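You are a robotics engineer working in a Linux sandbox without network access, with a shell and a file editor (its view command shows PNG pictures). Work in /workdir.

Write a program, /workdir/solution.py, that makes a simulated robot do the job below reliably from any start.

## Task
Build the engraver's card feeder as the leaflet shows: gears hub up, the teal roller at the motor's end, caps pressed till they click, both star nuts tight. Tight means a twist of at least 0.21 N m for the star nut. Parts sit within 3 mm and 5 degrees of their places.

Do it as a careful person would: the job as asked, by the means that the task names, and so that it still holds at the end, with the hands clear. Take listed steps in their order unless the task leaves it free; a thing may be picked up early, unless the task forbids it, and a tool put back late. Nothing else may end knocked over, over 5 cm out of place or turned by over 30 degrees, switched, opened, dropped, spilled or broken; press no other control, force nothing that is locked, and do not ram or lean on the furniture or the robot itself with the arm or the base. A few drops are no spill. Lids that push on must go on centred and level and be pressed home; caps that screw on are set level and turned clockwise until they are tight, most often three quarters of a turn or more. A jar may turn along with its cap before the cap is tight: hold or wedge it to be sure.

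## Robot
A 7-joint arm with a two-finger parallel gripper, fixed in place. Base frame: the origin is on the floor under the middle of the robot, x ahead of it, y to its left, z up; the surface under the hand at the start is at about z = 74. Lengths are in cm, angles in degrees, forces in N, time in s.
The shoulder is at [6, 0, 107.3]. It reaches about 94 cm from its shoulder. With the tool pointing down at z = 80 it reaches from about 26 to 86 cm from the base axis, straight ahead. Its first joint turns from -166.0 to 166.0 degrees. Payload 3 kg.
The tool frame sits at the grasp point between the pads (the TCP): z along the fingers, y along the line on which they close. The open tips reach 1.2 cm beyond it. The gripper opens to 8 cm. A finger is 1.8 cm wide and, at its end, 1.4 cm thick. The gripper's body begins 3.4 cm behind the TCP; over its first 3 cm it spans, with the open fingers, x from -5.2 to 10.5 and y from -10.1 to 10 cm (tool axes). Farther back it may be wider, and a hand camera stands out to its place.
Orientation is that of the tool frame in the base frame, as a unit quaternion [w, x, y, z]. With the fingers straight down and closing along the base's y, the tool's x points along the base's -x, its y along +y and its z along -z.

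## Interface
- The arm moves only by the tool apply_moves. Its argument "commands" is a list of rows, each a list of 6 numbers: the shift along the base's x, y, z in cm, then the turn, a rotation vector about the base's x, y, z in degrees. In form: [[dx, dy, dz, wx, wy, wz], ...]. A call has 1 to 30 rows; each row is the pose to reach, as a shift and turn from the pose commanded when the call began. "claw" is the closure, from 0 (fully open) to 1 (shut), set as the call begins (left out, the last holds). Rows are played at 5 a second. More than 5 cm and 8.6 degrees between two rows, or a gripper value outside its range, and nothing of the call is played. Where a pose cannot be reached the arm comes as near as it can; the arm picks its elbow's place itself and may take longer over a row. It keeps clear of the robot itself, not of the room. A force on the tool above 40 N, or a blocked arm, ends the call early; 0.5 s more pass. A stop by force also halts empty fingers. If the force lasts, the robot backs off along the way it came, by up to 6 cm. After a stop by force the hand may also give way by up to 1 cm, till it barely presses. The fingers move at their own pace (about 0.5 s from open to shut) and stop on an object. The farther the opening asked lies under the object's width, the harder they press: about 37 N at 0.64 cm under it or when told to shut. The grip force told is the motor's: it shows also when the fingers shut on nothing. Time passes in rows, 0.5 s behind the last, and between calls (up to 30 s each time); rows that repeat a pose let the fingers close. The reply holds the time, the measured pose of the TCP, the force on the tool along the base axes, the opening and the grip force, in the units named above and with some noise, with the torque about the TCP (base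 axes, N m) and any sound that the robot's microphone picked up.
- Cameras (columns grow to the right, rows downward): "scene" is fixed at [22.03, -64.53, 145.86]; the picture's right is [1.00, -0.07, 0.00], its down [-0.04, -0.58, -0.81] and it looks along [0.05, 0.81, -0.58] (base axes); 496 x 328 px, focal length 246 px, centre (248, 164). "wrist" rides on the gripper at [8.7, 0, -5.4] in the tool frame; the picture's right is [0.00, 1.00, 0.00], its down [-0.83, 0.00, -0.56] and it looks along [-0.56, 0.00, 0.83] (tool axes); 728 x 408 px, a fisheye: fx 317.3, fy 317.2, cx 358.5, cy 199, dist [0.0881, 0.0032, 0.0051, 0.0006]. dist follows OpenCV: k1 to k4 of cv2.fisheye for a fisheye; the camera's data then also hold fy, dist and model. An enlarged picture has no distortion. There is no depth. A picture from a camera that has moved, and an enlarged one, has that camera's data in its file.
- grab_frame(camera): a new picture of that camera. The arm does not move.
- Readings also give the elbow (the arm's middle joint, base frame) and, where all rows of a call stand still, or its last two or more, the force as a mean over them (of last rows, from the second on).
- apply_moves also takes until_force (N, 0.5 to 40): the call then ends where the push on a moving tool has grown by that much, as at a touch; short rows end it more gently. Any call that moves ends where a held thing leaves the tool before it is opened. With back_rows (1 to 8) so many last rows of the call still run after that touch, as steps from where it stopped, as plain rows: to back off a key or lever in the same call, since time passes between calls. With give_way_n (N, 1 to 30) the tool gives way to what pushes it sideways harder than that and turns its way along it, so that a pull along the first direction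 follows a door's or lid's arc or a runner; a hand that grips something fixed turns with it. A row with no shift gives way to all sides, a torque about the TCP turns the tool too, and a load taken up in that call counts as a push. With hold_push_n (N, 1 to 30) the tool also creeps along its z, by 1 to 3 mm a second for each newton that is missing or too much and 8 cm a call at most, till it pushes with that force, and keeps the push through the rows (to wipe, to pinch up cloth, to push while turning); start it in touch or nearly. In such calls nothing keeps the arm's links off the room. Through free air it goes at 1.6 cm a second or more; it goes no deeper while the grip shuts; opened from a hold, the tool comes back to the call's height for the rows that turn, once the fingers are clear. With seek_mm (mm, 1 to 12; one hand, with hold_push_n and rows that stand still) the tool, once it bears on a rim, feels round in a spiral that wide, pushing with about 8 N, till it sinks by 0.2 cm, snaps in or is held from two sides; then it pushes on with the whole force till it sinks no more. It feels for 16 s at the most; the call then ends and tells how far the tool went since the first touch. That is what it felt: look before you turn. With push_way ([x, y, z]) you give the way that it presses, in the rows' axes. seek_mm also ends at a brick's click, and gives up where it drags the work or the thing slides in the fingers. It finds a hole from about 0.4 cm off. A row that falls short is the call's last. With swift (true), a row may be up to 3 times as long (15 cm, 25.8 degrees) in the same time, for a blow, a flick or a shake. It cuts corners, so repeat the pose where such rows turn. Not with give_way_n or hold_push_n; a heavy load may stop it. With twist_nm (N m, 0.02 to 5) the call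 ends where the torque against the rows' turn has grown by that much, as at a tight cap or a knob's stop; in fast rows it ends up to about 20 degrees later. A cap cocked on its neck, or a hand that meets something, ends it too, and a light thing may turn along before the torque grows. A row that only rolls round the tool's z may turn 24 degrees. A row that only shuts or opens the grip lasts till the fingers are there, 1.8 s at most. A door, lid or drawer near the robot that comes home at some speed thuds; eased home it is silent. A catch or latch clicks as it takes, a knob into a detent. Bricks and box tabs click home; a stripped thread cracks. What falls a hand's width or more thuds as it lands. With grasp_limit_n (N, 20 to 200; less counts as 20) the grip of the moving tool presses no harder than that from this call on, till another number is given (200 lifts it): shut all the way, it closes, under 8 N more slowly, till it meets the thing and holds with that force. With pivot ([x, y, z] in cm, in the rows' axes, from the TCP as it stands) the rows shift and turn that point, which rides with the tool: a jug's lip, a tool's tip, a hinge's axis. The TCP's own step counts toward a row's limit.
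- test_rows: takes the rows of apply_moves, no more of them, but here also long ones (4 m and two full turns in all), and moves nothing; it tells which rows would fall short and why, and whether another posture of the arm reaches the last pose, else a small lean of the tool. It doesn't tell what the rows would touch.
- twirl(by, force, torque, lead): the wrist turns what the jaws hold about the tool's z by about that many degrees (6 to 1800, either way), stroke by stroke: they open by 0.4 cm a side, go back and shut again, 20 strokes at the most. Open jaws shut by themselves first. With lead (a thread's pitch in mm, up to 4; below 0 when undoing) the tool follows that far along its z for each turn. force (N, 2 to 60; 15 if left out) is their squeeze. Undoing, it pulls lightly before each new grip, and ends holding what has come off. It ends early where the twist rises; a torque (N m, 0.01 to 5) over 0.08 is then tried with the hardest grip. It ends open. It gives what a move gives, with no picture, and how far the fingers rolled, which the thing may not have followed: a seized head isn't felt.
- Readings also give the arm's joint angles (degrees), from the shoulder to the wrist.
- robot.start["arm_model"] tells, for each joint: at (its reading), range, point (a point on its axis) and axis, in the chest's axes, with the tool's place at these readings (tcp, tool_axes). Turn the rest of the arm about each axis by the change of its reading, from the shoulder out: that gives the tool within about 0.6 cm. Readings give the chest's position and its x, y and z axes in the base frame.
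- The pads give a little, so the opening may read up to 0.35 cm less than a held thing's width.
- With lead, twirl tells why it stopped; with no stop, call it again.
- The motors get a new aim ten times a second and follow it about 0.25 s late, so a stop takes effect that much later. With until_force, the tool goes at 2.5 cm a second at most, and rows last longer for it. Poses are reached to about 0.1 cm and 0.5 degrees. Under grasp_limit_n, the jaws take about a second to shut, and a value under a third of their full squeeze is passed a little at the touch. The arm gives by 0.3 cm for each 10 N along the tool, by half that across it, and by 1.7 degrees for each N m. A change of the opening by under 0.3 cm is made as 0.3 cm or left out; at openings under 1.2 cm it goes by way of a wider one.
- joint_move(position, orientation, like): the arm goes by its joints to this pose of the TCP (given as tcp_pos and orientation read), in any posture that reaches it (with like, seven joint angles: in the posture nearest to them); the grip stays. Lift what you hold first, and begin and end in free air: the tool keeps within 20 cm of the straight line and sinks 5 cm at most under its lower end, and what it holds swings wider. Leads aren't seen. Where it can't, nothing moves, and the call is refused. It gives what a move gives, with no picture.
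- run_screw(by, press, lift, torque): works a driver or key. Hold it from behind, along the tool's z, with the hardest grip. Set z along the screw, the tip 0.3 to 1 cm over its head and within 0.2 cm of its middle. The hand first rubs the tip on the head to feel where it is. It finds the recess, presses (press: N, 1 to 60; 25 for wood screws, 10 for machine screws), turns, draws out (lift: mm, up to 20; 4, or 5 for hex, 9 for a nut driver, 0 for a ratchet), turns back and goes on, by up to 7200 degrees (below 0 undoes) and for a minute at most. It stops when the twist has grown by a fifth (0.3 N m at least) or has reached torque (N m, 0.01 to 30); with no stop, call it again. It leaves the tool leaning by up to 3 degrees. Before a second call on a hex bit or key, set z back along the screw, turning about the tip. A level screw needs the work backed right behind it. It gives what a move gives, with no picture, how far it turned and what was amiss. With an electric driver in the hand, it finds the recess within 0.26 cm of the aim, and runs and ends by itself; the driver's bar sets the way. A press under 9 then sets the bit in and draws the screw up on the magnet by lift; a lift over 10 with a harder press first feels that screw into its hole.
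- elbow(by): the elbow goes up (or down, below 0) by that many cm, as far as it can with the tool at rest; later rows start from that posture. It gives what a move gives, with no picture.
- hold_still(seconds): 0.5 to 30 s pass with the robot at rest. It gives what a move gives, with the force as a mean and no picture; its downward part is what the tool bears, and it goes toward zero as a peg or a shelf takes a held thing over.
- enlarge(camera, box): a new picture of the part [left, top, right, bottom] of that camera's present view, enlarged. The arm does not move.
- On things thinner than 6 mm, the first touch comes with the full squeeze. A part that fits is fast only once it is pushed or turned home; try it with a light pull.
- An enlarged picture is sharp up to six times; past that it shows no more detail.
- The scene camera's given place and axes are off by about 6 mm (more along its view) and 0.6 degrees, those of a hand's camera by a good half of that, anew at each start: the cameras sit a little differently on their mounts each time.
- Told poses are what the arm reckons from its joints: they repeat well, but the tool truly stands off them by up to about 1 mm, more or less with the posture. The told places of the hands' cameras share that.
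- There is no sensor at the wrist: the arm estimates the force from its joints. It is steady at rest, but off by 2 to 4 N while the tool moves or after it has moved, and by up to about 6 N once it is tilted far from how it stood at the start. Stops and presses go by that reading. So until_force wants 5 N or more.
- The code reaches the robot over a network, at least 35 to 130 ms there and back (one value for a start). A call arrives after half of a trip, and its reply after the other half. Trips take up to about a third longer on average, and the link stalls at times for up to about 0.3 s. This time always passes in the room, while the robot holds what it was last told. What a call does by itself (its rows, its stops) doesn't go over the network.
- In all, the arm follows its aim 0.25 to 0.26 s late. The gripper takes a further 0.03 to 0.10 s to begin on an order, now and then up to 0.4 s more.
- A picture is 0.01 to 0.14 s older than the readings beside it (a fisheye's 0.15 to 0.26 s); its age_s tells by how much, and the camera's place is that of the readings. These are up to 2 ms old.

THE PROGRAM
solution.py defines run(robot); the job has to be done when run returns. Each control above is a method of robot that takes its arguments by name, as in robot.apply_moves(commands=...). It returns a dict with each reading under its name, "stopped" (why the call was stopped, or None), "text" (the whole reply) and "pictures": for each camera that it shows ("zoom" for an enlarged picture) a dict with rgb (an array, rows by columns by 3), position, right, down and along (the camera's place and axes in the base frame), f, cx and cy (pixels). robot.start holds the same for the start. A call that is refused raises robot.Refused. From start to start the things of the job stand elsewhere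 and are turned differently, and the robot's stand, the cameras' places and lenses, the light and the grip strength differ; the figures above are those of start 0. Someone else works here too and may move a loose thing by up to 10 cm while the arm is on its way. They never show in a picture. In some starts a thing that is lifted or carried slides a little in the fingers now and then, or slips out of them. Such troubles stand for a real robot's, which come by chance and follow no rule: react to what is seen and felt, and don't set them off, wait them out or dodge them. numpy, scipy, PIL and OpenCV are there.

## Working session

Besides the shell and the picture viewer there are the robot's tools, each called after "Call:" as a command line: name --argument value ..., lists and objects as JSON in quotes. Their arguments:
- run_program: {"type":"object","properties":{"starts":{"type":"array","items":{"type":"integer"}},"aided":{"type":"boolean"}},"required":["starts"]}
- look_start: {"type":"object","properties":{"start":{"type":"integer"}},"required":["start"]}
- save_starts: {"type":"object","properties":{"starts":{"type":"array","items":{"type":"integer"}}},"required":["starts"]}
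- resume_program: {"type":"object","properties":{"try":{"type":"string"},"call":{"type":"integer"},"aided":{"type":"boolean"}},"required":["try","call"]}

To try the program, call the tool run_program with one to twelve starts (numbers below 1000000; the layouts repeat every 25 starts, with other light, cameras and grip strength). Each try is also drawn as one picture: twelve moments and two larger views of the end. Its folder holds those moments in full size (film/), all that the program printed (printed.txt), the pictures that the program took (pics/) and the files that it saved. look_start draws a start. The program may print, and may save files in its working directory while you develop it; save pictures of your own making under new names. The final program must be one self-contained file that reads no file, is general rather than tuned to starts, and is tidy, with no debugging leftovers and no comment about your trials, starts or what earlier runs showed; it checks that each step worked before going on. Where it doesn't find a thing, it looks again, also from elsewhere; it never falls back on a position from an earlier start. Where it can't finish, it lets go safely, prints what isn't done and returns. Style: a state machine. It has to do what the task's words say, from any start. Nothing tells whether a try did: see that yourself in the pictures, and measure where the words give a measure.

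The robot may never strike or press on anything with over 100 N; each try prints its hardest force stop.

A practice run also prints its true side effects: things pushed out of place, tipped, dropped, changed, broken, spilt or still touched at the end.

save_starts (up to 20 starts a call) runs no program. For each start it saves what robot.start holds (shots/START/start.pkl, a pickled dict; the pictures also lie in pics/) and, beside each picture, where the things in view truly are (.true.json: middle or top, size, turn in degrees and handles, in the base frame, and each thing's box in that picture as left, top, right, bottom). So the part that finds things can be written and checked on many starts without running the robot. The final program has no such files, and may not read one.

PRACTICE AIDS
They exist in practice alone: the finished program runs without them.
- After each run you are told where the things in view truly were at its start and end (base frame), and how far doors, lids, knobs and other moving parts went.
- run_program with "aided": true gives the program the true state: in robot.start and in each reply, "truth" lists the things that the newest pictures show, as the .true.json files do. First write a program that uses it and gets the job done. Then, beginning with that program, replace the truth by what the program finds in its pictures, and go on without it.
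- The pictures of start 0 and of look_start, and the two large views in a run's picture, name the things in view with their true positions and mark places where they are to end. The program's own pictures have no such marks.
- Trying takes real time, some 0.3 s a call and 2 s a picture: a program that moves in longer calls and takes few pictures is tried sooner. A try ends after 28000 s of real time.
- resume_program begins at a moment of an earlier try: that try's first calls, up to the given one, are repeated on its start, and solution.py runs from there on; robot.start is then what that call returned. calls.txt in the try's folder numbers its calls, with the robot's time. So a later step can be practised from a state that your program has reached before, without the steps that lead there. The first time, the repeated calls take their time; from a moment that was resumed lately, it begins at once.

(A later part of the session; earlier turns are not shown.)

View /workdir/tmp/a.png

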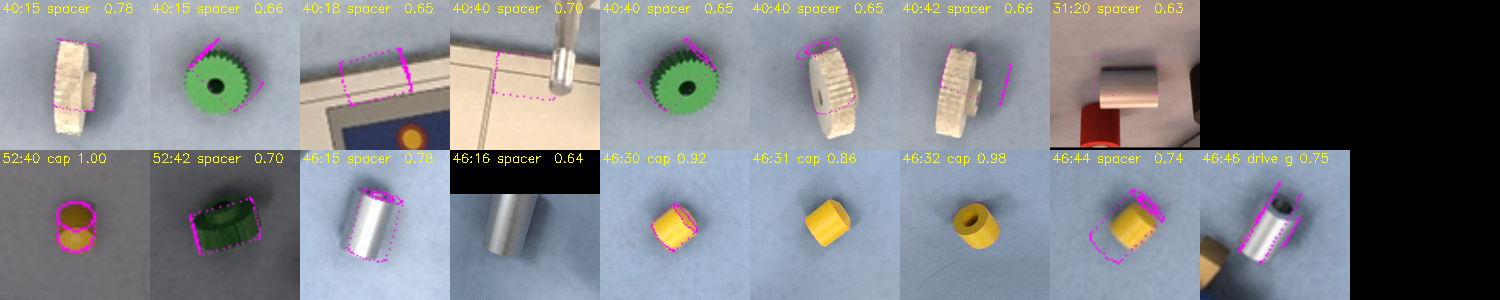

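```bash
cd /workdir && wc -l src/*.py && cat build.sh && ls runs | tail -20
```

```text
  309 src/a_geom.py
  436 src/b_vision.py
  407 src/c_arm.py
  433 src/d_main.py
 1585 total
#!/bin/bash
# ./build.sh            -> clean solution.py ;  ./build.sh dev ["python line" ...] -> with dev patch
cd /workdir
python3 - "$@" <<'P'
import sys
parts=[open(f'src/{n}.py').read().strip('\n') for n in ('a_geom','b_vision','c_arm','d_main')]
s='\n\n\n'.join(parts)+'\n'
if len(sys.argv)>1:
    s+=open('tmp/dev.py').read()
    for a in sys.argv[2:]:
        if '@' in a and '=' not in a:
            import pickle
            run,call=a.split('@'); f=open(f'runs/{run}/snaps.pkl','rb'); ds=[]
            try:
                while True: ds.append(pickle.load(f))
            except EOFError: pass
            d=[d for d in ds if d['call']==int(call)][0]; print('resume at',d['state'],d['call'],'done',d['done'])
            s+=f"_RESUME='{pickle.dumps(d).hex()}'\n"
        elif a.endswith('.py'): s+=open(a).read()
        else: s+=a+'\n'
compile(s,'solution.py','exec'); open('solution.py','w').write(s)
P
026_start48
026_start49
026_start52
026_start57
027_start26
027_start27
027_start29
027_start31
027_start34
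027_start35
027_start36
027_start38
027_start39
027_start40
027_start53
027_start57
028_start31
028_start40
028_start46
028_start52
```

```bash
cd /workdir && cat src/d_main.py | head -520
```

```text
# ---------------------------------------------------------------- the job

CARRY_HEIGHT = 3.0       # of a carried part over the table
FREE_Z = 108.0           # from here up the hand is clear of everything
SURVEY_Z = 118.0
SWEEPS = ((38, 0), (50, 12), (38, -12))     # radius of the hand's arc, and shift of its stops along it
NUT_LEAD = 1.25          # mm
PATIENCE = 20            # visits to one state for one part


class State(Enum):
    SURVEY = auto()      # find the chassis and the leaflet
    CALIBRATE = auto()   # find the camera's error on its mount, then the loose parts
    CHOOSE = auto()      # pick the part for the next step of the leaflet
    SEARCH = auto()      # look for a part that is not where it was
    LOCATE = auto()      # look at the part from close by
    GRASP = auto()
    CARRY = auto()
    SET_DOWN = auto()    # put the part back on the table, upright, to take it anew
    ALIGN = auto()       # measure the chassis and the held part from over the pin
    THREAD = auto()      # lower the part onto its pin
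    SCREW = auto()       # run a star nut down its thread
    RELEASE = auto()
    CHECK = auto()       # see how the part sits
    PRESS = auto()       # click a cap home, or push down a part that sticks
    TIGHTEN = auto()     # give a star nut its last twist
    FINISH = auto()


class Builder:
    def __init__(self, robot):
        self.arm, self.bench = Arm(robot), Bench()
        self.todo = leaflet_jobs()
        self.views = []                          # of the last sweep over the table
        self.part = None                         # the part in work, as it was last seen
        self.hold = self.target = None           # its pose in the hand, and where that is to take it
        self.last_place = None                   # where a missing part was last known to be
        self.yaw_before_twist = None
        self.visits = Counter()                  # to each state, since the last part was fitted

    @property
    def job(self):
        return self.todo[0]

    def run(self):
        state = State.SURVEY
        while state is not State.FINISH:
            state = self.step(state)
        self.finish()

    def step(self, state):
        self.visits[state] += 1
        if self.visits[state] > PATIENCE:
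            print(f"Giving up: the step '{state.name.lower()}' keeps failing.")
            return State.FINISH
        try:
            return getattr(self, state.name.lower())()
        except self.arm.robot.Refused:
            return state

    # ---- moving and looking

    def travel(self, target, opening=None):
        """Takes the tool to the target, over whatever is in the way. Tells whether it got there."""
        arm = self.arm
        solids = fingers(round(max(opening or 0, arm.opening), 1)).solids + HAND_BODY + (self.hold.solids() if self.hold else [])
        options = {} if opening is None else {"claw": 1 - opening / FULL_OPENING}
        for _ in range(2):
            if arm.elbow_swing() > (30 if arm.tool[2, 3] > FREE_Z - 12 else 65):
                self.rise_to(FREE_Z)
                arm.straighten()
            corners = self.bench.route(arm.aim, drawn_in(target), solids, low=self.hold is not None)
            if arm.follow(in_steps(corners, 2.2 if self.hold else 4.5), **options):
                return True
            if self.hold and arm.opening < self.hold.shape.width - 0.6:
                break
            self.rise_to(arm.tool[2, 3] + 2)
        return False

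    def rise_to(self, z):
        if z > self.arm.aim[2, 3]:
            self.arm.move(raised(self.arm.aim, z - self.arm.aim[2, 3]), 1.5 if self.hold else 3.0)

    def rise_over_chassis(self):
        self.rise_to(TABLE_Z + POST_TOP + 1.7 + TIP)

    def sweep(self, number):
        """Takes a wide picture of the table and one of its far side from each of six places."""
        radius, offset = SWEEPS[number % len(SWEEPS)]
        azimuths = np.arange(-45, 106, 30) + offset
        if azimuth_of(place_of(self.arm.tool)) > azimuths.mean():
            azimuths = azimuths[::-1]
        self.rise_to(FREE_Z)
        self.views = []
        for azimuth in azimuths:
            self.travel(hand(polar(radius, azimuth, SURVEY_Z), azimuth), FULL_OPENING)
            self.views.append(self.arm.look([polar(r, azimuth, TABLE_Z) for r in (radius - 6, 93)]))
            self.views.append(self.arm.look([polar(r, azimuth + aside, TABLE_Z) for r in (48, 92) for aside in (-16, 16)]))

    def take_stock(self, views, middle, half, sought=None):
        """Puts what these views show in place of what was thought to lie there, and gives what they show.

        The sought kind of part is found even if it has tipped over.
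        """
        bench = self.bench
        found = []
        for view in views:
            view.screens += bench.fixtures() + bench.on_chassis()
            area = (middle, half) if len(views) == 1 else view.area()
            found += find_small_parts(view, bench.table, *area, lambda shape, at: shape is sought and bench.open_table(at))
        wanted = [job.shape for job in self.todo]
        plates = [find_plate(views, bench.table, shape, middle, half + 10) for shape in PLATES if shape in wanted]
        found = distinct(thing for thing in found if not thing.tipped() or bench.open_table(thing.middle()))
        found += [thing for thing in plates if thing]

        def outdated(thing):
            if thing.shape in PLATES:
                return any(other.shape is thing.shape for other in found)
            in_area = np.abs(thing.pose[:2, 3] - middle[:2]).max() < half - 3
            in_view = in_area and any(view.sees(thing.skin()).mean() > 0.9 for view in views)
            return in_view or any(apart(thing.pose, other.pose) < 1.5 for other in found)

        bench.loose = [thing for thing in bench.loose if not outdated(thing)] + found
        return found

    def still_holding(self):
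        if self.arm.opening > self.job.shape.width - 0.6:
            return True
        self.hold, self.last_place = None, place_of(self.arm.tool)
        return False

    def measure_chassis(self, screens=()):
        """Updates the chassis' pose from where the hand is. Tells whether it was seen well."""
        bench = self.bench
        view = self.arm.look(bench.chassis.skin(), bench.on_chassis() + list(screens))
        level = upright((*bench.chassis.pose[:2, 3], TABLE_Z), yaw_of(bench.chassis.pose))
        spread = (1, 1, 0.05, 0.1, 0.1, 3)
        fit = view.fit(CHASSIS, level, spread, 0.15)
        if fit.score < 0.6:
            fit = fit_flat(view, CHASSIS, level, spread)
        if fit.score >= 0.6:
            bench.chassis.pose = fit.pose
        return fit.score >= 0.6

    def find_chassis_again(self):
        bench, arm = self.bench, self.arm
        middle = place_of(bench.chassis.pose)
        self.travel(arm.aimed(middle, 36, azimuth_of(middle), 15))
        view = arm.look(middle + ring(24, 0)[0], [bench.leaflet])
        found = find_chassis([view])
        if found:
            bench.chassis = found[0]

    # ---- finding the way about

    def survey(self):
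        bench, attempt = self.bench, self.visits[State.SURVEY]
        self.sweep(attempt - 1)
        found = find_chassis(self.views[::2])
        if found is None:
            return State.SURVEY
        bench.chassis, bench.table = found
        spot = spot_leaflet(self.views[::2], bench.table, place_of(bench.chassis.pose))
        azimuth = azimuth_of(place_of(spot.pose))
        self.travel(hand(polar(42, azimuth, SURVEY_Z), azimuth, -15))
        view = self.arm.look(mapped(spot.pose, [(x, y, 0) for x in (-4, 30) for y in (-26, 26)]), [bench.chassis])
        bench.leaflet = fit_leaflet(view, spot.pose)
        return State.CALIBRATE if bench.leaflet.score > 0.75 - 0.1 * attempt else State.SURVEY

    def calibrate(self):
        bench, arm = self.bench, self.arm
        views, fits = [], []
        for twist, pitch in ((-60, 10), (0, 28), (70, 10), (150, 20)):
            middle = mapped(bench.chassis.pose, (0, 0, 2.5))
            self.travel(arm.aimed(middle, 30, azimuth_of(middle) + twist, pitch))
            view = arm.look(bench.chassis.skin())
            fit = fit_flat(view, CHASSIS, bench.chassis.pose, (1, 1, 0.5, 0.5, 0.5, 5))
            if fit.score > 0.7:
                views.append(view)
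                fits.append(fit)
        if len(fits) < 3:
            return State.SURVEY
        arm.mount_error, bench.chassis.pose = solve_mount_error(views, fits)
        for view in self.views:
            view.pose = view.told @ arm.mount_error
        self.take_stock(self.views, *WORK_AREA)
        bench.outline, bench.bare = map_table(self.views, bench.table)
        plates = [thing for shape in PLATES for thing in bench.loose if thing.shape is shape]
        if len(plates) == 2:
            side = np.sign(mapped(inverse(plates[0].pose), place_of(plates[1].pose))[1])
            bench.rest = Thing(REST, upright((*plates[0].pose[:2, 3], TABLE_Z), yaw_of(plates[0].pose) + 90 - 90 * side))
        return State.CHOOSE

    # ---- fetching a part

    def choose(self):
        if not self.todo:
            return State.FINISH
        bench = self.bench

        def rank(thing):
            sought_in_vain = sum(apart(thing.pose, blank) < 1.5 for blank in bench.blanks)
            doubt = max(0.0, 0.85 - thing.score) + 0.05 * thing.tipped()
            return sought_in_vain, doubt, apart(thing.pose, bench.chassis.pose)

        parts = sorted((thing for thing in bench.loose if thing.shape is self.job.shape), key=rank)
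        self.part = next((thing for thing in parts if bench.grasps(thing)), None)
        return State.LOCATE if self.part else State.SEARCH

    def search(self):
        arm, shape = self.arm, self.job.shape
        if self.last_place is None:
            self.sweep(self.visits[State.SEARCH])
            self.take_stock(self.views, *WORK_AREA, shape)
        else:
            middle, self.last_place = np.r_[self.last_place[:2], TABLE_Z], None
            self.rise_over_chassis()
            self.travel(arm.aimed(middle, 34, azimuth_of(middle), 10), FULL_OPENING)
            self.take_stock([arm.look(middle + ring(22, 0)[0])], middle, 22, shape)
        return State.CHOOSE

    def locate(self):
        bench, shape, middle = self.bench, self.job.shape, self.part.middle()
        grasp = bench.best_grasp(self.job, self.part)
        if grasp is None:
            return State.CHOOSE
        height, half = (17, 13) if shape in PLATES else (8, 6)
        self.travel(raised(grasp, height), FULL_OPENING)
        found = self.take_stock([self.arm.look(middle + ring(half, 0)[0])], middle, half + 3, shape)
        bench.loose = [thing for thing in bench.loose if thing is not self.part]
        found = [thing for thing in found if thing.shape is shape]
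        if not found:
            bench.blanks.append(self.part.pose)
            bench.misses.append(grasp)
            if self.part.tipped() or self.part.score < 0.8:
                return State.CHOOSE
            self.last_place = middle
            return State.SEARCH
        self.part = min(found, key=lambda thing: apart(thing.pose, self.part.pose) + 40 * max(0.0, 0.85 - thing.score))
        return State.GRASP if np.linalg.norm(self.part.middle() - middle) < 3 else State.LOCATE

    def grasp(self):
        bench, arm, shape = self.bench, self.arm, self.job.shape
        grasp = bench.best_grasp(self.job, self.part)
        if grasp is None:
            return State.CHOOSE
        if self.travel(raised(grasp, CARRY_HEIGHT), gap_for(shape)) and arm.move(grasp, 0.8, until_force=12):
            arm.jaws(0)
            if -0.4 < arm.opening - shape.width < 0.25:
                self.hold = hold_in(arm.tool, self.part)
                bench.loose.remove(self.part)
                self.rise_to(arm.aim[2, 3] + CARRY_HEIGHT)
                return State.CARRY
            arm.jaws(gap_for(shape))
        bench.misses.append(grasp)
        self.rise_to(grasp[2, 3] + CARRY_HEIGHT)
        return State.LOCATE

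    def hover(self):
        """The tool pose that holds the part over its pin and over all the others."""
        z = self.bench.chassis.pose[2, 3] + max(self.job.pin_top + 1.8, POST_TOP + 0.8)
        return self.hold.tool_for(raised(self.target, z - self.target[2, 3]))

    def carry(self):
        if not self.still_holding():
            return State.SEARCH
        self.target = self.bench.placing(self.job, self.hold)
        if self.target is None:
            return State.SET_DOWN
        tool = self.hover()
        if self.job.shape in PLATES:
            tool = raised(tool @ pose((0, 7, 0)), 3)
        self.travel(tool)
        return State.ALIGN if self.still_holding() else State.SEARCH

    def set_down(self):
        bench, arm, hold = self.bench, self.arm, self.hold
        tool = bench.parking(hold, place_of(arm.tool))
        if tool is None:
            return State.FINISH
        arrived = self.travel(raised(tool, CARRY_HEIGHT))
        if not self.still_holding():
            return State.SEARCH
        if not arrived:
            return State.SET_DOWN
        arm.move(tool, 0.4, until_force=6)
        arm.jaws(gap_for(hold.shape))
        middle = Thing(hold.shape, arm.tool @ hold.local).middle()
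        self.hold, self.last_place = None, middle
        self.rise_to(arm.aim[2, 3] + CARRY_HEIGHT + 1)
        return State.SEARCH

    # ---- fitting it

    def align(self):
        bench, arm, job = self.bench, self.arm, self.job
        held = Thing(job.shape, arm.tool @ self.hold.local)
        chassis_seen = self.measure_chassis([held])
        held = fit_held(arm.look(held.skin()), job.shape, arm.tool @ self.hold.local)
        if not self.still_holding():
            return State.SEARCH
        if held.score < 0.55:
            return State.CARRY if self.visits[State.ALIGN] % 2 else State.SET_DOWN
        self.hold.local = inverse(arm.tool) @ held.pose
        if not chassis_seen:
            self.find_chassis_again()
            return State.CARRY
        self.target = bench.placing(job, self.hold, heading_of(arm.tool))
        if self.target is None:
            return State.SET_DOWN
        turned = np.linalg.norm(step_to(arm.tool, self.hover())[3:]) > 20
        return State.CARRY if turned and self.visits[State.ALIGN] < 4 else State.THREAD

    def thread(self):
        arm, job = self.arm, self.job
        end = self.hold.tool_for(self.target)
        at_tip = raised(end, self.bench.chassis.pose[2, 3] + job.pin_top - self.target[2, 3])
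        entered = False
        if self.travel(self.hover()) and arm.move(raised(at_tip, 0.4), 1.5, until_force=12):
            entered = arm.lower(raised(at_tip, -0.45), 0.15)
        if not self.still_holding():
            return State.SEARCH
        if not entered:
            self.rise_to(self.hover()[2, 3])
            return State.CARRY
        arm.sounds.clear()
        if job.shape in (CAP, STAR_NUT):
            arm.move(raised(end, 0.1), 0.15, until_force=8)
        else:
            arm.lower(raised(end, 0.1), 0.4)
        self.part = Thing(job.shape, arm.tool @ self.hold.local)
        self.yaw_before_twist = None
        return State.SCREW if job.shape is STAR_NUT else State.RELEASE

    def screw(self):
        bench, arm = self.bench, self.arm
        if self.hold is None:
            grasp = bench.over(mapped(self.part.pose, (0, 0, STAR_NUT.grip_z)), gap_for(STAR_NUT), heading_of(arm.tool))
            self.travel(raised(grasp, 2), gap_for(STAR_NUT))
            arm.move(grasp, 0.4, until_force=10)
        self.hold = self.yaw_before_twist = None
        turns = max(0.0, self.part.pose[2, 3] - bench.seat(self.job)[2, 3]) * 10 / NUT_LEAD + 1
        arm.screw_down(360 * turns, NUT_LEAD)
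        self.rise_over_chassis()
        arm.unwind()
        return State.CHECK

    def release(self):
        self.arm.jaws(self.job.shape.width + RELEASE_GAP)
        self.hold = None
        self.rise_over_chassis()
        return State.CHECK

    def look_at_seat(self):
        """The part as it sits on its pin, or None if it is not seen there from any of three sides."""
        bench, arm, job = self.bench, self.arm, self.job
        for attempt in range(3):
            if attempt:
                point = np.r_[bench.seat(job)[:2, 3], TABLE_Z + POST_TOP + 4]
                self.travel(bench.over(point, FULL_OPENING, heading_of(arm.tool) + 100), FULL_OPENING)
                self.measure_chassis()
            seat = bench.seat(job)
            view = arm.look(np.r_[Thing(job.shape, seat).skin(), mapped(seat, ring(3, 1)[0])], bench.on_chassis() + [bench.chassis])
            fit = fit_on_pin(view, job.shape, seat, job.pin_top - job.z)
            if fit.score > 0.55:
                return fit
        return None

    def check(self):
        bench, arm, job = self.bench, self.arm, self.job
        arm.jaws(FULL_OPENING)
        self.part = self.look_at_seat()
        if self.part is None:
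            self.last_place = place_of(bench.seat(job))
            return State.SEARCH
        proud = self.part.pose[2, 3] - bench.seat(job)[2, 3] > 0.22
        if job.shape is STAR_NUT:
            if self.yaw_before_twist is None:
                return State.SCREW if proud else State.TIGHTEN
            followed = wrapped(self.yaw_before_twist - yaw_of(self.part.pose) - 20, 60) + 20
            if followed > 5:
                return State.SCREW if followed > 32 else State.TIGHTEN
        elif proud or job.shape is CAP and "snap" not in arm.sounds and self.visits[State.PRESS] < 3:
            return State.PRESS
        bench.fitted.append(self.todo.pop(0))
        bench.misses, bench.blanks = [], []
        self.visits.clear()
        return State.CHOOSE

    def touch_top(self, opening, offset=0.0):
        """Brings the finger tips down on the part in work."""
        arm = self.arm
        tool = self.bench.over(mapped(self.part.pose, (offset, 0, self.part.shape.height)), opening, heading_of(arm.tool))
        arm.jaws(opening)
        self.travel(raised(tool, 1.5))
        arm.move(raised(tool, 0.3), 0.6, until_force=8)
        return tool

    def press(self):
        shape = self.job.shape
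        if shape is CAP:
            tool = self.touch_top(0.0)
            self.arm.move(raised(tool, -1.8), 0.1, until_force=28 if self.visits[State.PRESS] == 1 else 33)
        else:
            tool = self.touch_top(0.0, 2.8 * (-1) ** self.visits[State.PRESS]) if shape in PLATES else self.touch_top(1.1)
            self.arm.lower(raised(tool, self.bench.seat(self.job)[2, 3] - self.part.pose[2, 3]), 0.2)
        self.rise_over_chassis()
        return State.CHECK

    def tighten(self):
        """Turns the tips on the nut's top under 30 N. They slide at about 0.3 N m, more than a weak grip holds."""
        arm = self.arm
        tool = self.touch_top(1.6)
        arm.move(raised(tool, -0.8), 0.15, until_force=8)
        arm.follow([arm.aim] * 8, hold_push_n=30)
        arm.follow(in_steps([arm.aim, arm.aim @ pose(turn=(0, 0, 40))], 1, 2.0), hold_push_n=30)
        if arm.reply["contact_force"][2] > 22:
            self.yaw_before_twist = yaw_of(self.part.pose)
        arm.move(raised(arm.aim, 2.5), 0.8)
        self.rise_over_chassis()
        return State.CHECK

    def finish(self):
        if self.hold and self.still_holding():
            self.set_down()
        if self.hold:
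            self.arm.jaws(FULL_OPENING)
        self.rise_to(TABLE_Z + 20)
        print("Not done: " + ", ".join(map(str, self.todo)) + "." if self.todo else "The card feeder is built.")


def run(robot):
    Builder(robot).run()
```

```bash
cd /workdir && cat src/a_geom.py
```

```text
"""Builds the engraver's card feeder in the order of its leaflet.

All seeing is done with the wrist camera: colours tell roughly where things are, and models of the
parts fitted to the edges of enlarged pictures tell exactly. Lengths are in cm, angles in degrees.
"""
from collections import Counter
from dataclasses import dataclass, field, replace
from enum import Enum, auto
from functools import cached_property, lru_cache
from itertools import product

import cv2
import numpy as np
from scipy.optimize import least_squares
from scipy.spatial.transform import Rotation

TABLE_Z = 74.0
WORK_AREA = np.array([40.0, 20.0]), 75.0     # middle and half width


# ---------------------------------------------------------------- poses (4 x 4 matrices)

def pose(place=(0, 0, 0), turn=(0, 0, 0)):
    matrix = np.eye(4)
    matrix[:3, :3] = Rotation.from_rotvec(np.array(turn, float), degrees=True).as_matrix()
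    matrix[:3, 3] = place
    return matrix


def upright(place, yaw=0.0):
    return pose(place, (0, 0, yaw))


def shifted(matrix, shift):
    return pose(shift) @ matrix


def raised(matrix, height):
    return shifted(matrix, (0, 0, height))


def inverse(matrix):
    return np.linalg.inv(matrix)


def mapped(matrix, points):
    return np.asarray(points, float) @ matrix[:3, :3].T + matrix[:3, 3]


def place_of(matrix):
    return matrix[:3, 3].copy()


def turn_of(matrix):
    return Rotation.from_matrix(matrix[:3, :3]).as_rotvec(degrees=True)


def yaw_of(matrix):
    return np.degrees(np.arctan2(matrix[1, 0], matrix[0, 0]))


def lean_of(matrix):
    return np.degrees(np.arccos(np.clip(matrix[2, 2], -1, 1)))


def apart(first, second):
    """Distance between the origins of two poses, seen from above."""
    return np.linalg.norm(first[:2, 3] - second[:2, 3])


def wrapped(angle, period=360.0):
    return (angle + period / 2) % period - period / 2


def unit(vectors):
    return vectors / (np.linalg.norm(vectors, axis=-1, keepdims=True) + 1e-12)


# ---------------------------------------------------------------- solids and their edges

def slab_span(origin, rays, low, high):
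    rays = np.where(np.abs(rays) < 1e-9, 1e-9, rays)
    first, second = (low - origin) / rays, (high - origin) / rays
    return np.minimum(first, second), np.maximum(first, second)


@dataclass(frozen=True)
class Box:
    low: tuple
    high: tuple

    def span(self, origin, rays):
        """Where rays enter and leave the solid, in multiples of their length."""
        enter, leave = slab_span(origin, rays, np.array(self.low), np.array(self.high))
        return enter.max(1), leave.min(1)

    def skin(self):
        ticks = [np.linspace(a, b, int(np.ceil((b - a) / 0.6)) + 1) for a, b in zip(self.low, self.high)]
        points = np.stack(np.meshgrid(*ticks), -1).reshape(-1, 3)
        return points[((points == self.low) | (points == self.high)).any(1)]


@dataclass(frozen=True)
class Cylinder:
    radius: float
    bottom: float
    top: float
    x: float = 0.0
    y: float = 0.0

    def span(self, origin, rays):
        offset = origin[:2] - (self.x, self.y)
        square = (rays[:, :2] ** 2).sum(1) + 1e-12
        middle = -(rays[:, :2] @ offset) / square
        half = np.sqrt(np.maximum(middle ** 2 - (offset @ offset - self.radius ** 2) / square, 0))
        enter, leave = slab_span(origin[2], rays[:, 2], self.bottom, self.top)
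        return np.maximum(enter, middle - half), np.minimum(leave, middle + half)

    def skin(self):
        heights = np.linspace(self.bottom, self.top, int(np.ceil((self.top - self.bottom) / 0.6)) + 1)
        count = int(6 + 10 * self.radius)
        return np.concatenate([ring(self.radius, z, self.x, self.y, count)[0] for z in heights])

    def sides(self, eye, spacing):
        """The two straight edges of the outline as it is seen from the eye."""
        away = eye[:2] - (self.x, self.y)
        spread = np.arccos(min(1.0, self.radius / (np.linalg.norm(away) + 1e-9)))
        edges = []
        for angle in np.arctan2(away[1], away[0]) + np.array([-spread, spread]):
            x, y = self.x + self.radius * np.cos(angle), self.y + self.radius * np.sin(angle)
            edges.append(line((x, y, self.bottom), (x, y, self.top), spacing))
        return edges


def ring(radius, z, x=0.0, y=0.0, count=36):
    """Points on a level circle and the tangents there."""
    angle = np.arange(count) * 2 * np.pi / count
    return (np.c_[x + radius * np.cos(angle), y + radius * np.sin(angle), np.full(count, z)],
            np.c_[-np.sin(angle), np.cos(angle), np.zeros(count)])


def line(start, end, spacing=0.4):
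    start, way = np.array(start, float), np.subtract(end, start)
    count = max(2, int(np.linalg.norm(way) / spacing))
    return start + np.outer((np.arange(count) + 0.5) / count, way), np.tile(unit(way), (count, 1))


def outline(corners, z, spacing=0.4):
    return [line((*a, z), (*b, z), spacing) for a, b in zip(corners, np.roll(corners, -1, 0))]


def rectangle(half_x, half_y, z):
    return outline([(-half_x, -half_y), (half_x, -half_y), (half_x, half_y), (-half_x, half_y)], z)


def hidden(eye, points, solids):
    """Which of the points lie behind one of the solids."""
    rays = points - eye
    length = np.linalg.norm(rays, axis=1)
    behind = np.zeros(len(points), bool)
    for solid in solids:
        enter, leave = solid.span(eye, rays)
        behind |= (np.minimum(leave, 1) - np.maximum(enter, 0)) * length > 0.05
    return behind


@dataclass(eq=False)
class Shape:
    """A kind of thing. Its origin is the middle of its underside; a loose part's bore runs along z."""
    name: str
    colour: str
    height: float
    width: float                 # between the jaws
    solids: list
    creases: list                # edges that are the same from wherever they are seen
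    rounds: list = field(default_factory=list)
    grip_z: float = 0.0          # height of the finger tips over the underside when it is gripped
    period: float = 0.0          # turn about z after which it looks the same; 0 if it is round
    reversible: bool = True      # either end may be up
    teeth: list = field(default_factory=list)    # edges that are smooth only in a coarse picture
    faint: float = 0.0           # share of its edges that the light may wash out when it stands upright
    even: bool = False           # its edge points are to be spread evenly over the picture

    def edges(self, eye):
        spacing = 0.08 if self.even else 0.25
        pieces = self.creases + [side for cylinder in self.rounds for side in cylinder.sides(eye, spacing)]
        return np.concatenate([p[0] for p in pieces]), np.concatenate([p[1] for p in pieces])

    @cached_property
    def skin(self):
        return np.concatenate([solid.skin() for solid in self.solids])


@dataclass(eq=False)
class Thing:
    shape: Shape
    pose: np.ndarray
    score: float = 1.0

    def skin(self):
        return mapped(self.pose, self.shape.skin)

    def middle(self):
        return mapped(self.pose, (0, 0, self.shape.height / 2))

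    def tipped(self):
        return lean_of(self.pose) > 45


# ---------------------------------------------------------------- the kit

def gear(name, colour, radius):
    solids = [Cylinder(radius, 0, 0.9), Cylinder(0.7, 0.9, 1.3)]
    creases = [ring(0.343, 1.3), ring(0.7, 1.3, count=48), ring(0.7, 0.9, count=24), ring(0.343, 0)]
    teeth = [ring(radius + 0.03, z, count=48) for z in (0, 0.9)]
    return Shape(name, colour, 1.3, 2 * radius, solids, creases, grip_z=0.25, reversible=False, teeth=teeth, faint=0.12)


def roller(name, colour, radius, core):
    tyre = Cylinder(radius, 0.1, 2.1)
    creases = [ring(r, z) for r, z in ((0.343, 0), (core, 0), (radius, 0.1), (radius, 2.1), (core, 2.2), (0.343, 2.2))]
    return Shape(name, colour, 2.2, 2 * radius, [tyre, Cylinder(core, 0, 2.2)], creases, [tyre], 0.8)


def star_nut():
    profile = ((-22, 1.32), (-8, 1.59), (0, 1.604), (8, 1.59), (22, 1.32), (30, 1.305))
    corners = [(r * np.cos(np.radians(lobe + a)), r * np.sin(np.radians(lobe + a)))
               for lobe in range(0, 360, 60) for a, r in profile]
    creases = outline(corners, 1.5) + [ring(0.433, 1.5), ring(0.433, 0), ring(0.8, 0)]
    solids = [Cylinder(1.61, 0.5, 1.5), Cylinder(0.8, 0, 0.5)]
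    return Shape("star nut", "dark", 1.5, 3.0, solids, creases, grip_z=0.55, period=60, reversible=False,
                 teeth=outline(corners, 0.5))


def plate(name, colour, half_width, height, holes, period):
    creases = rectangle(10.195, half_width, height) + [ring(r, height, x, y, 20) for x, y, r in holes]
    solid = Box((-10.2, -half_width, 0), (10.2, half_width, height))
    return Shape(name, colour, height, 2 * half_width, [solid], creases, grip_z=-0.25, period=period)


BACK_ROW, FRONT_ROW = -0.68, -3.28
SHAFTS, IDLER_PINS, POSTS = (-5.6, 0.0, 5.6), (-2.8, 2.8), (-9.0, 9.0)    # the motor's end comes first
BACK_TOP, FRONT_TOP, IDLER_TOP, POST_TOP = 6.95, 6.57, 2.7, 8.05
MOTOR = Box((-7.6, 2.7, 1.2), (-4.1, 6.2, 4.55))


def chassis_shape():
    pins = [Cylinder(0.3, 1.2, top, x, y) for xs, y, top in
            ((SHAFTS, BACK_ROW, BACK_TOP), (SHAFTS, FRONT_ROW, FRONT_TOP), (IDLER_PINS, BACK_ROW, IDLER_TOP)) for x in xs]
    pins += [Cylinder(0.397, 2.8, POST_TOP, x, BACK_ROW) for x in POSTS]
    collars = [Cylinder(0.945, 1.2, 2.8, x, BACK_ROW) for x in POSTS]
    solids = [Box((-10.9, -6.16, 0), (10.9, 6.16, 1.2)), MOTOR, Box((-6.6, 1.3, 1.2), (-5.2, 2.7, 2.3))]
    creases = rectangle(10.93, 6.19, 1.23) + [ring(p.radius - 0.105, p.top, p.x, p.y, 10) for p in pins]
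    rounds = [Cylinder(p.radius, p.bottom + 0.3, p.top - 0.2, p.x, p.y) for p in pins]
    return Shape("chassis", "pale", POST_TOP, 12.5, solids + pins + collars, creases, rounds, period=360)


CHASSIS = chassis_shape()
DRIVE_GEAR = gear("drive gear", "pale", 1.55)
IDLER_GEAR = gear("idler gear", "green", 1.15)
DRIVE_ROLLER = roller("drive roller", "dark", 1.45, 1.07)
RED_ROLLER = roller("red roller", "red", 1.0, 0.62)
TEAL_ROLLER = roller("teal roller", "teal", 1.0, 0.62)
SLEEVE = Shape("spacer sleeve", "metal", 2.4, 1.6, [Cylinder(0.8, 0, 2.4)],
               [ring(r, z) for r in (0.453, 0.8) for z in (0, 2.4)], [Cylinder(0.8, 0, 2.4)], 1.0)
CAP = Shape("cap", "yellow", 1.4, 1.4, [Cylinder(0.7, 0, 1.2)],
            [ring(0.7, 0, count=48), ring(0.7, 1.2, count=48), ring(0.33, 0)], [Cylinder(0.7, 0, 1.2)], 0.35, reversible=False)
STAR_NUT = star_nut()
DECK = plate("deck", "navy", 2.74, 0.6, [(x, y, 0.385) for x in SHAFTS for y in (1.3, -1.3)]
             + [(x, 1.3, 0.48) for x in POSTS], 360)
BAR = plate("bearing bar", "orange", 1.1, 0.8, [(x, 0, 0.365) for x in SHAFTS] + [(x, 0, 0.46) for x in POSTS], 180)
SMALL_PARTS = (DRIVE_GEAR, IDLER_GEAR, DRIVE_ROLLER, RED_ROLLER, TEAL_ROLLER, SLEEVE, CAP, STAR_NUT)
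PLATES = (DECK, BAR)
REST = Shape("rest", "pale", 1.4, 12.6, [Box((x - 0.6, -4.7, 0), (x + 0.6, 10.7, 1.4)) for x in (-5.7, 5.7)], [])
LEAFLET = Shape("leaflet", "pale", 0.1, 42.0, [Box((0, -21, -0.1), (30, 21, 0))],
                outline([(0, -21), (29.7, -21), (29.7, 21), (0, 21)], 0, 0.6), period=360)
LEAFLET_STANCE = pose((0.3, 0, 0.42), (0, -60, 0))    # against a level frame on the table under its lower edge


@dataclass(eq=False)
class Job:
    """One part and its seat, in the frame of the chassis."""
    shape: Shape
    x: float
    y: float
    z: float
    pin_top: float

    def __str__(self):
        where = "at the motor's end" if self.x < 0 else "at the far end" if self.x > 0 else "in the middle"
        return self.shape.name if self.shape in PLATES else f"{self.shape.name} {where}"


def leaflet_jobs():
    def row(shape, xs, y, z, pin_top):
        return [Job(shape, x, y, z, pin_top) for x in xs]

    return (row(DRIVE_GEAR, SHAFTS, BACK_ROW, 1.3, BACK_TOP)
            + row(IDLER_GEAR, IDLER_PINS, BACK_ROW, 1.3, IDLER_TOP)
            + row(DECK, [0], (BACK_ROW + FRONT_ROW) / 2, 2.86, POST_TOP)
            + row(DRIVE_ROLLER, SHAFTS, BACK_ROW, 3.46, BACK_TOP)
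            + row(SLEEVE, POSTS, BACK_ROW, 3.46, POST_TOP)
            + row(TEAL_ROLLER, SHAFTS[:1], FRONT_ROW, 3.46, FRONT_TOP)
            + row(RED_ROLLER, SHAFTS[1:], FRONT_ROW, 3.46, FRONT_TOP)
            + row(CAP, SHAFTS, FRONT_ROW, 5.76, FRONT_TOP)
            + row(BAR, [0], BACK_ROW, 5.87, POST_TOP)
            + row(STAR_NUT, POSTS, BACK_ROW, 6.69, POST_TOP))
```

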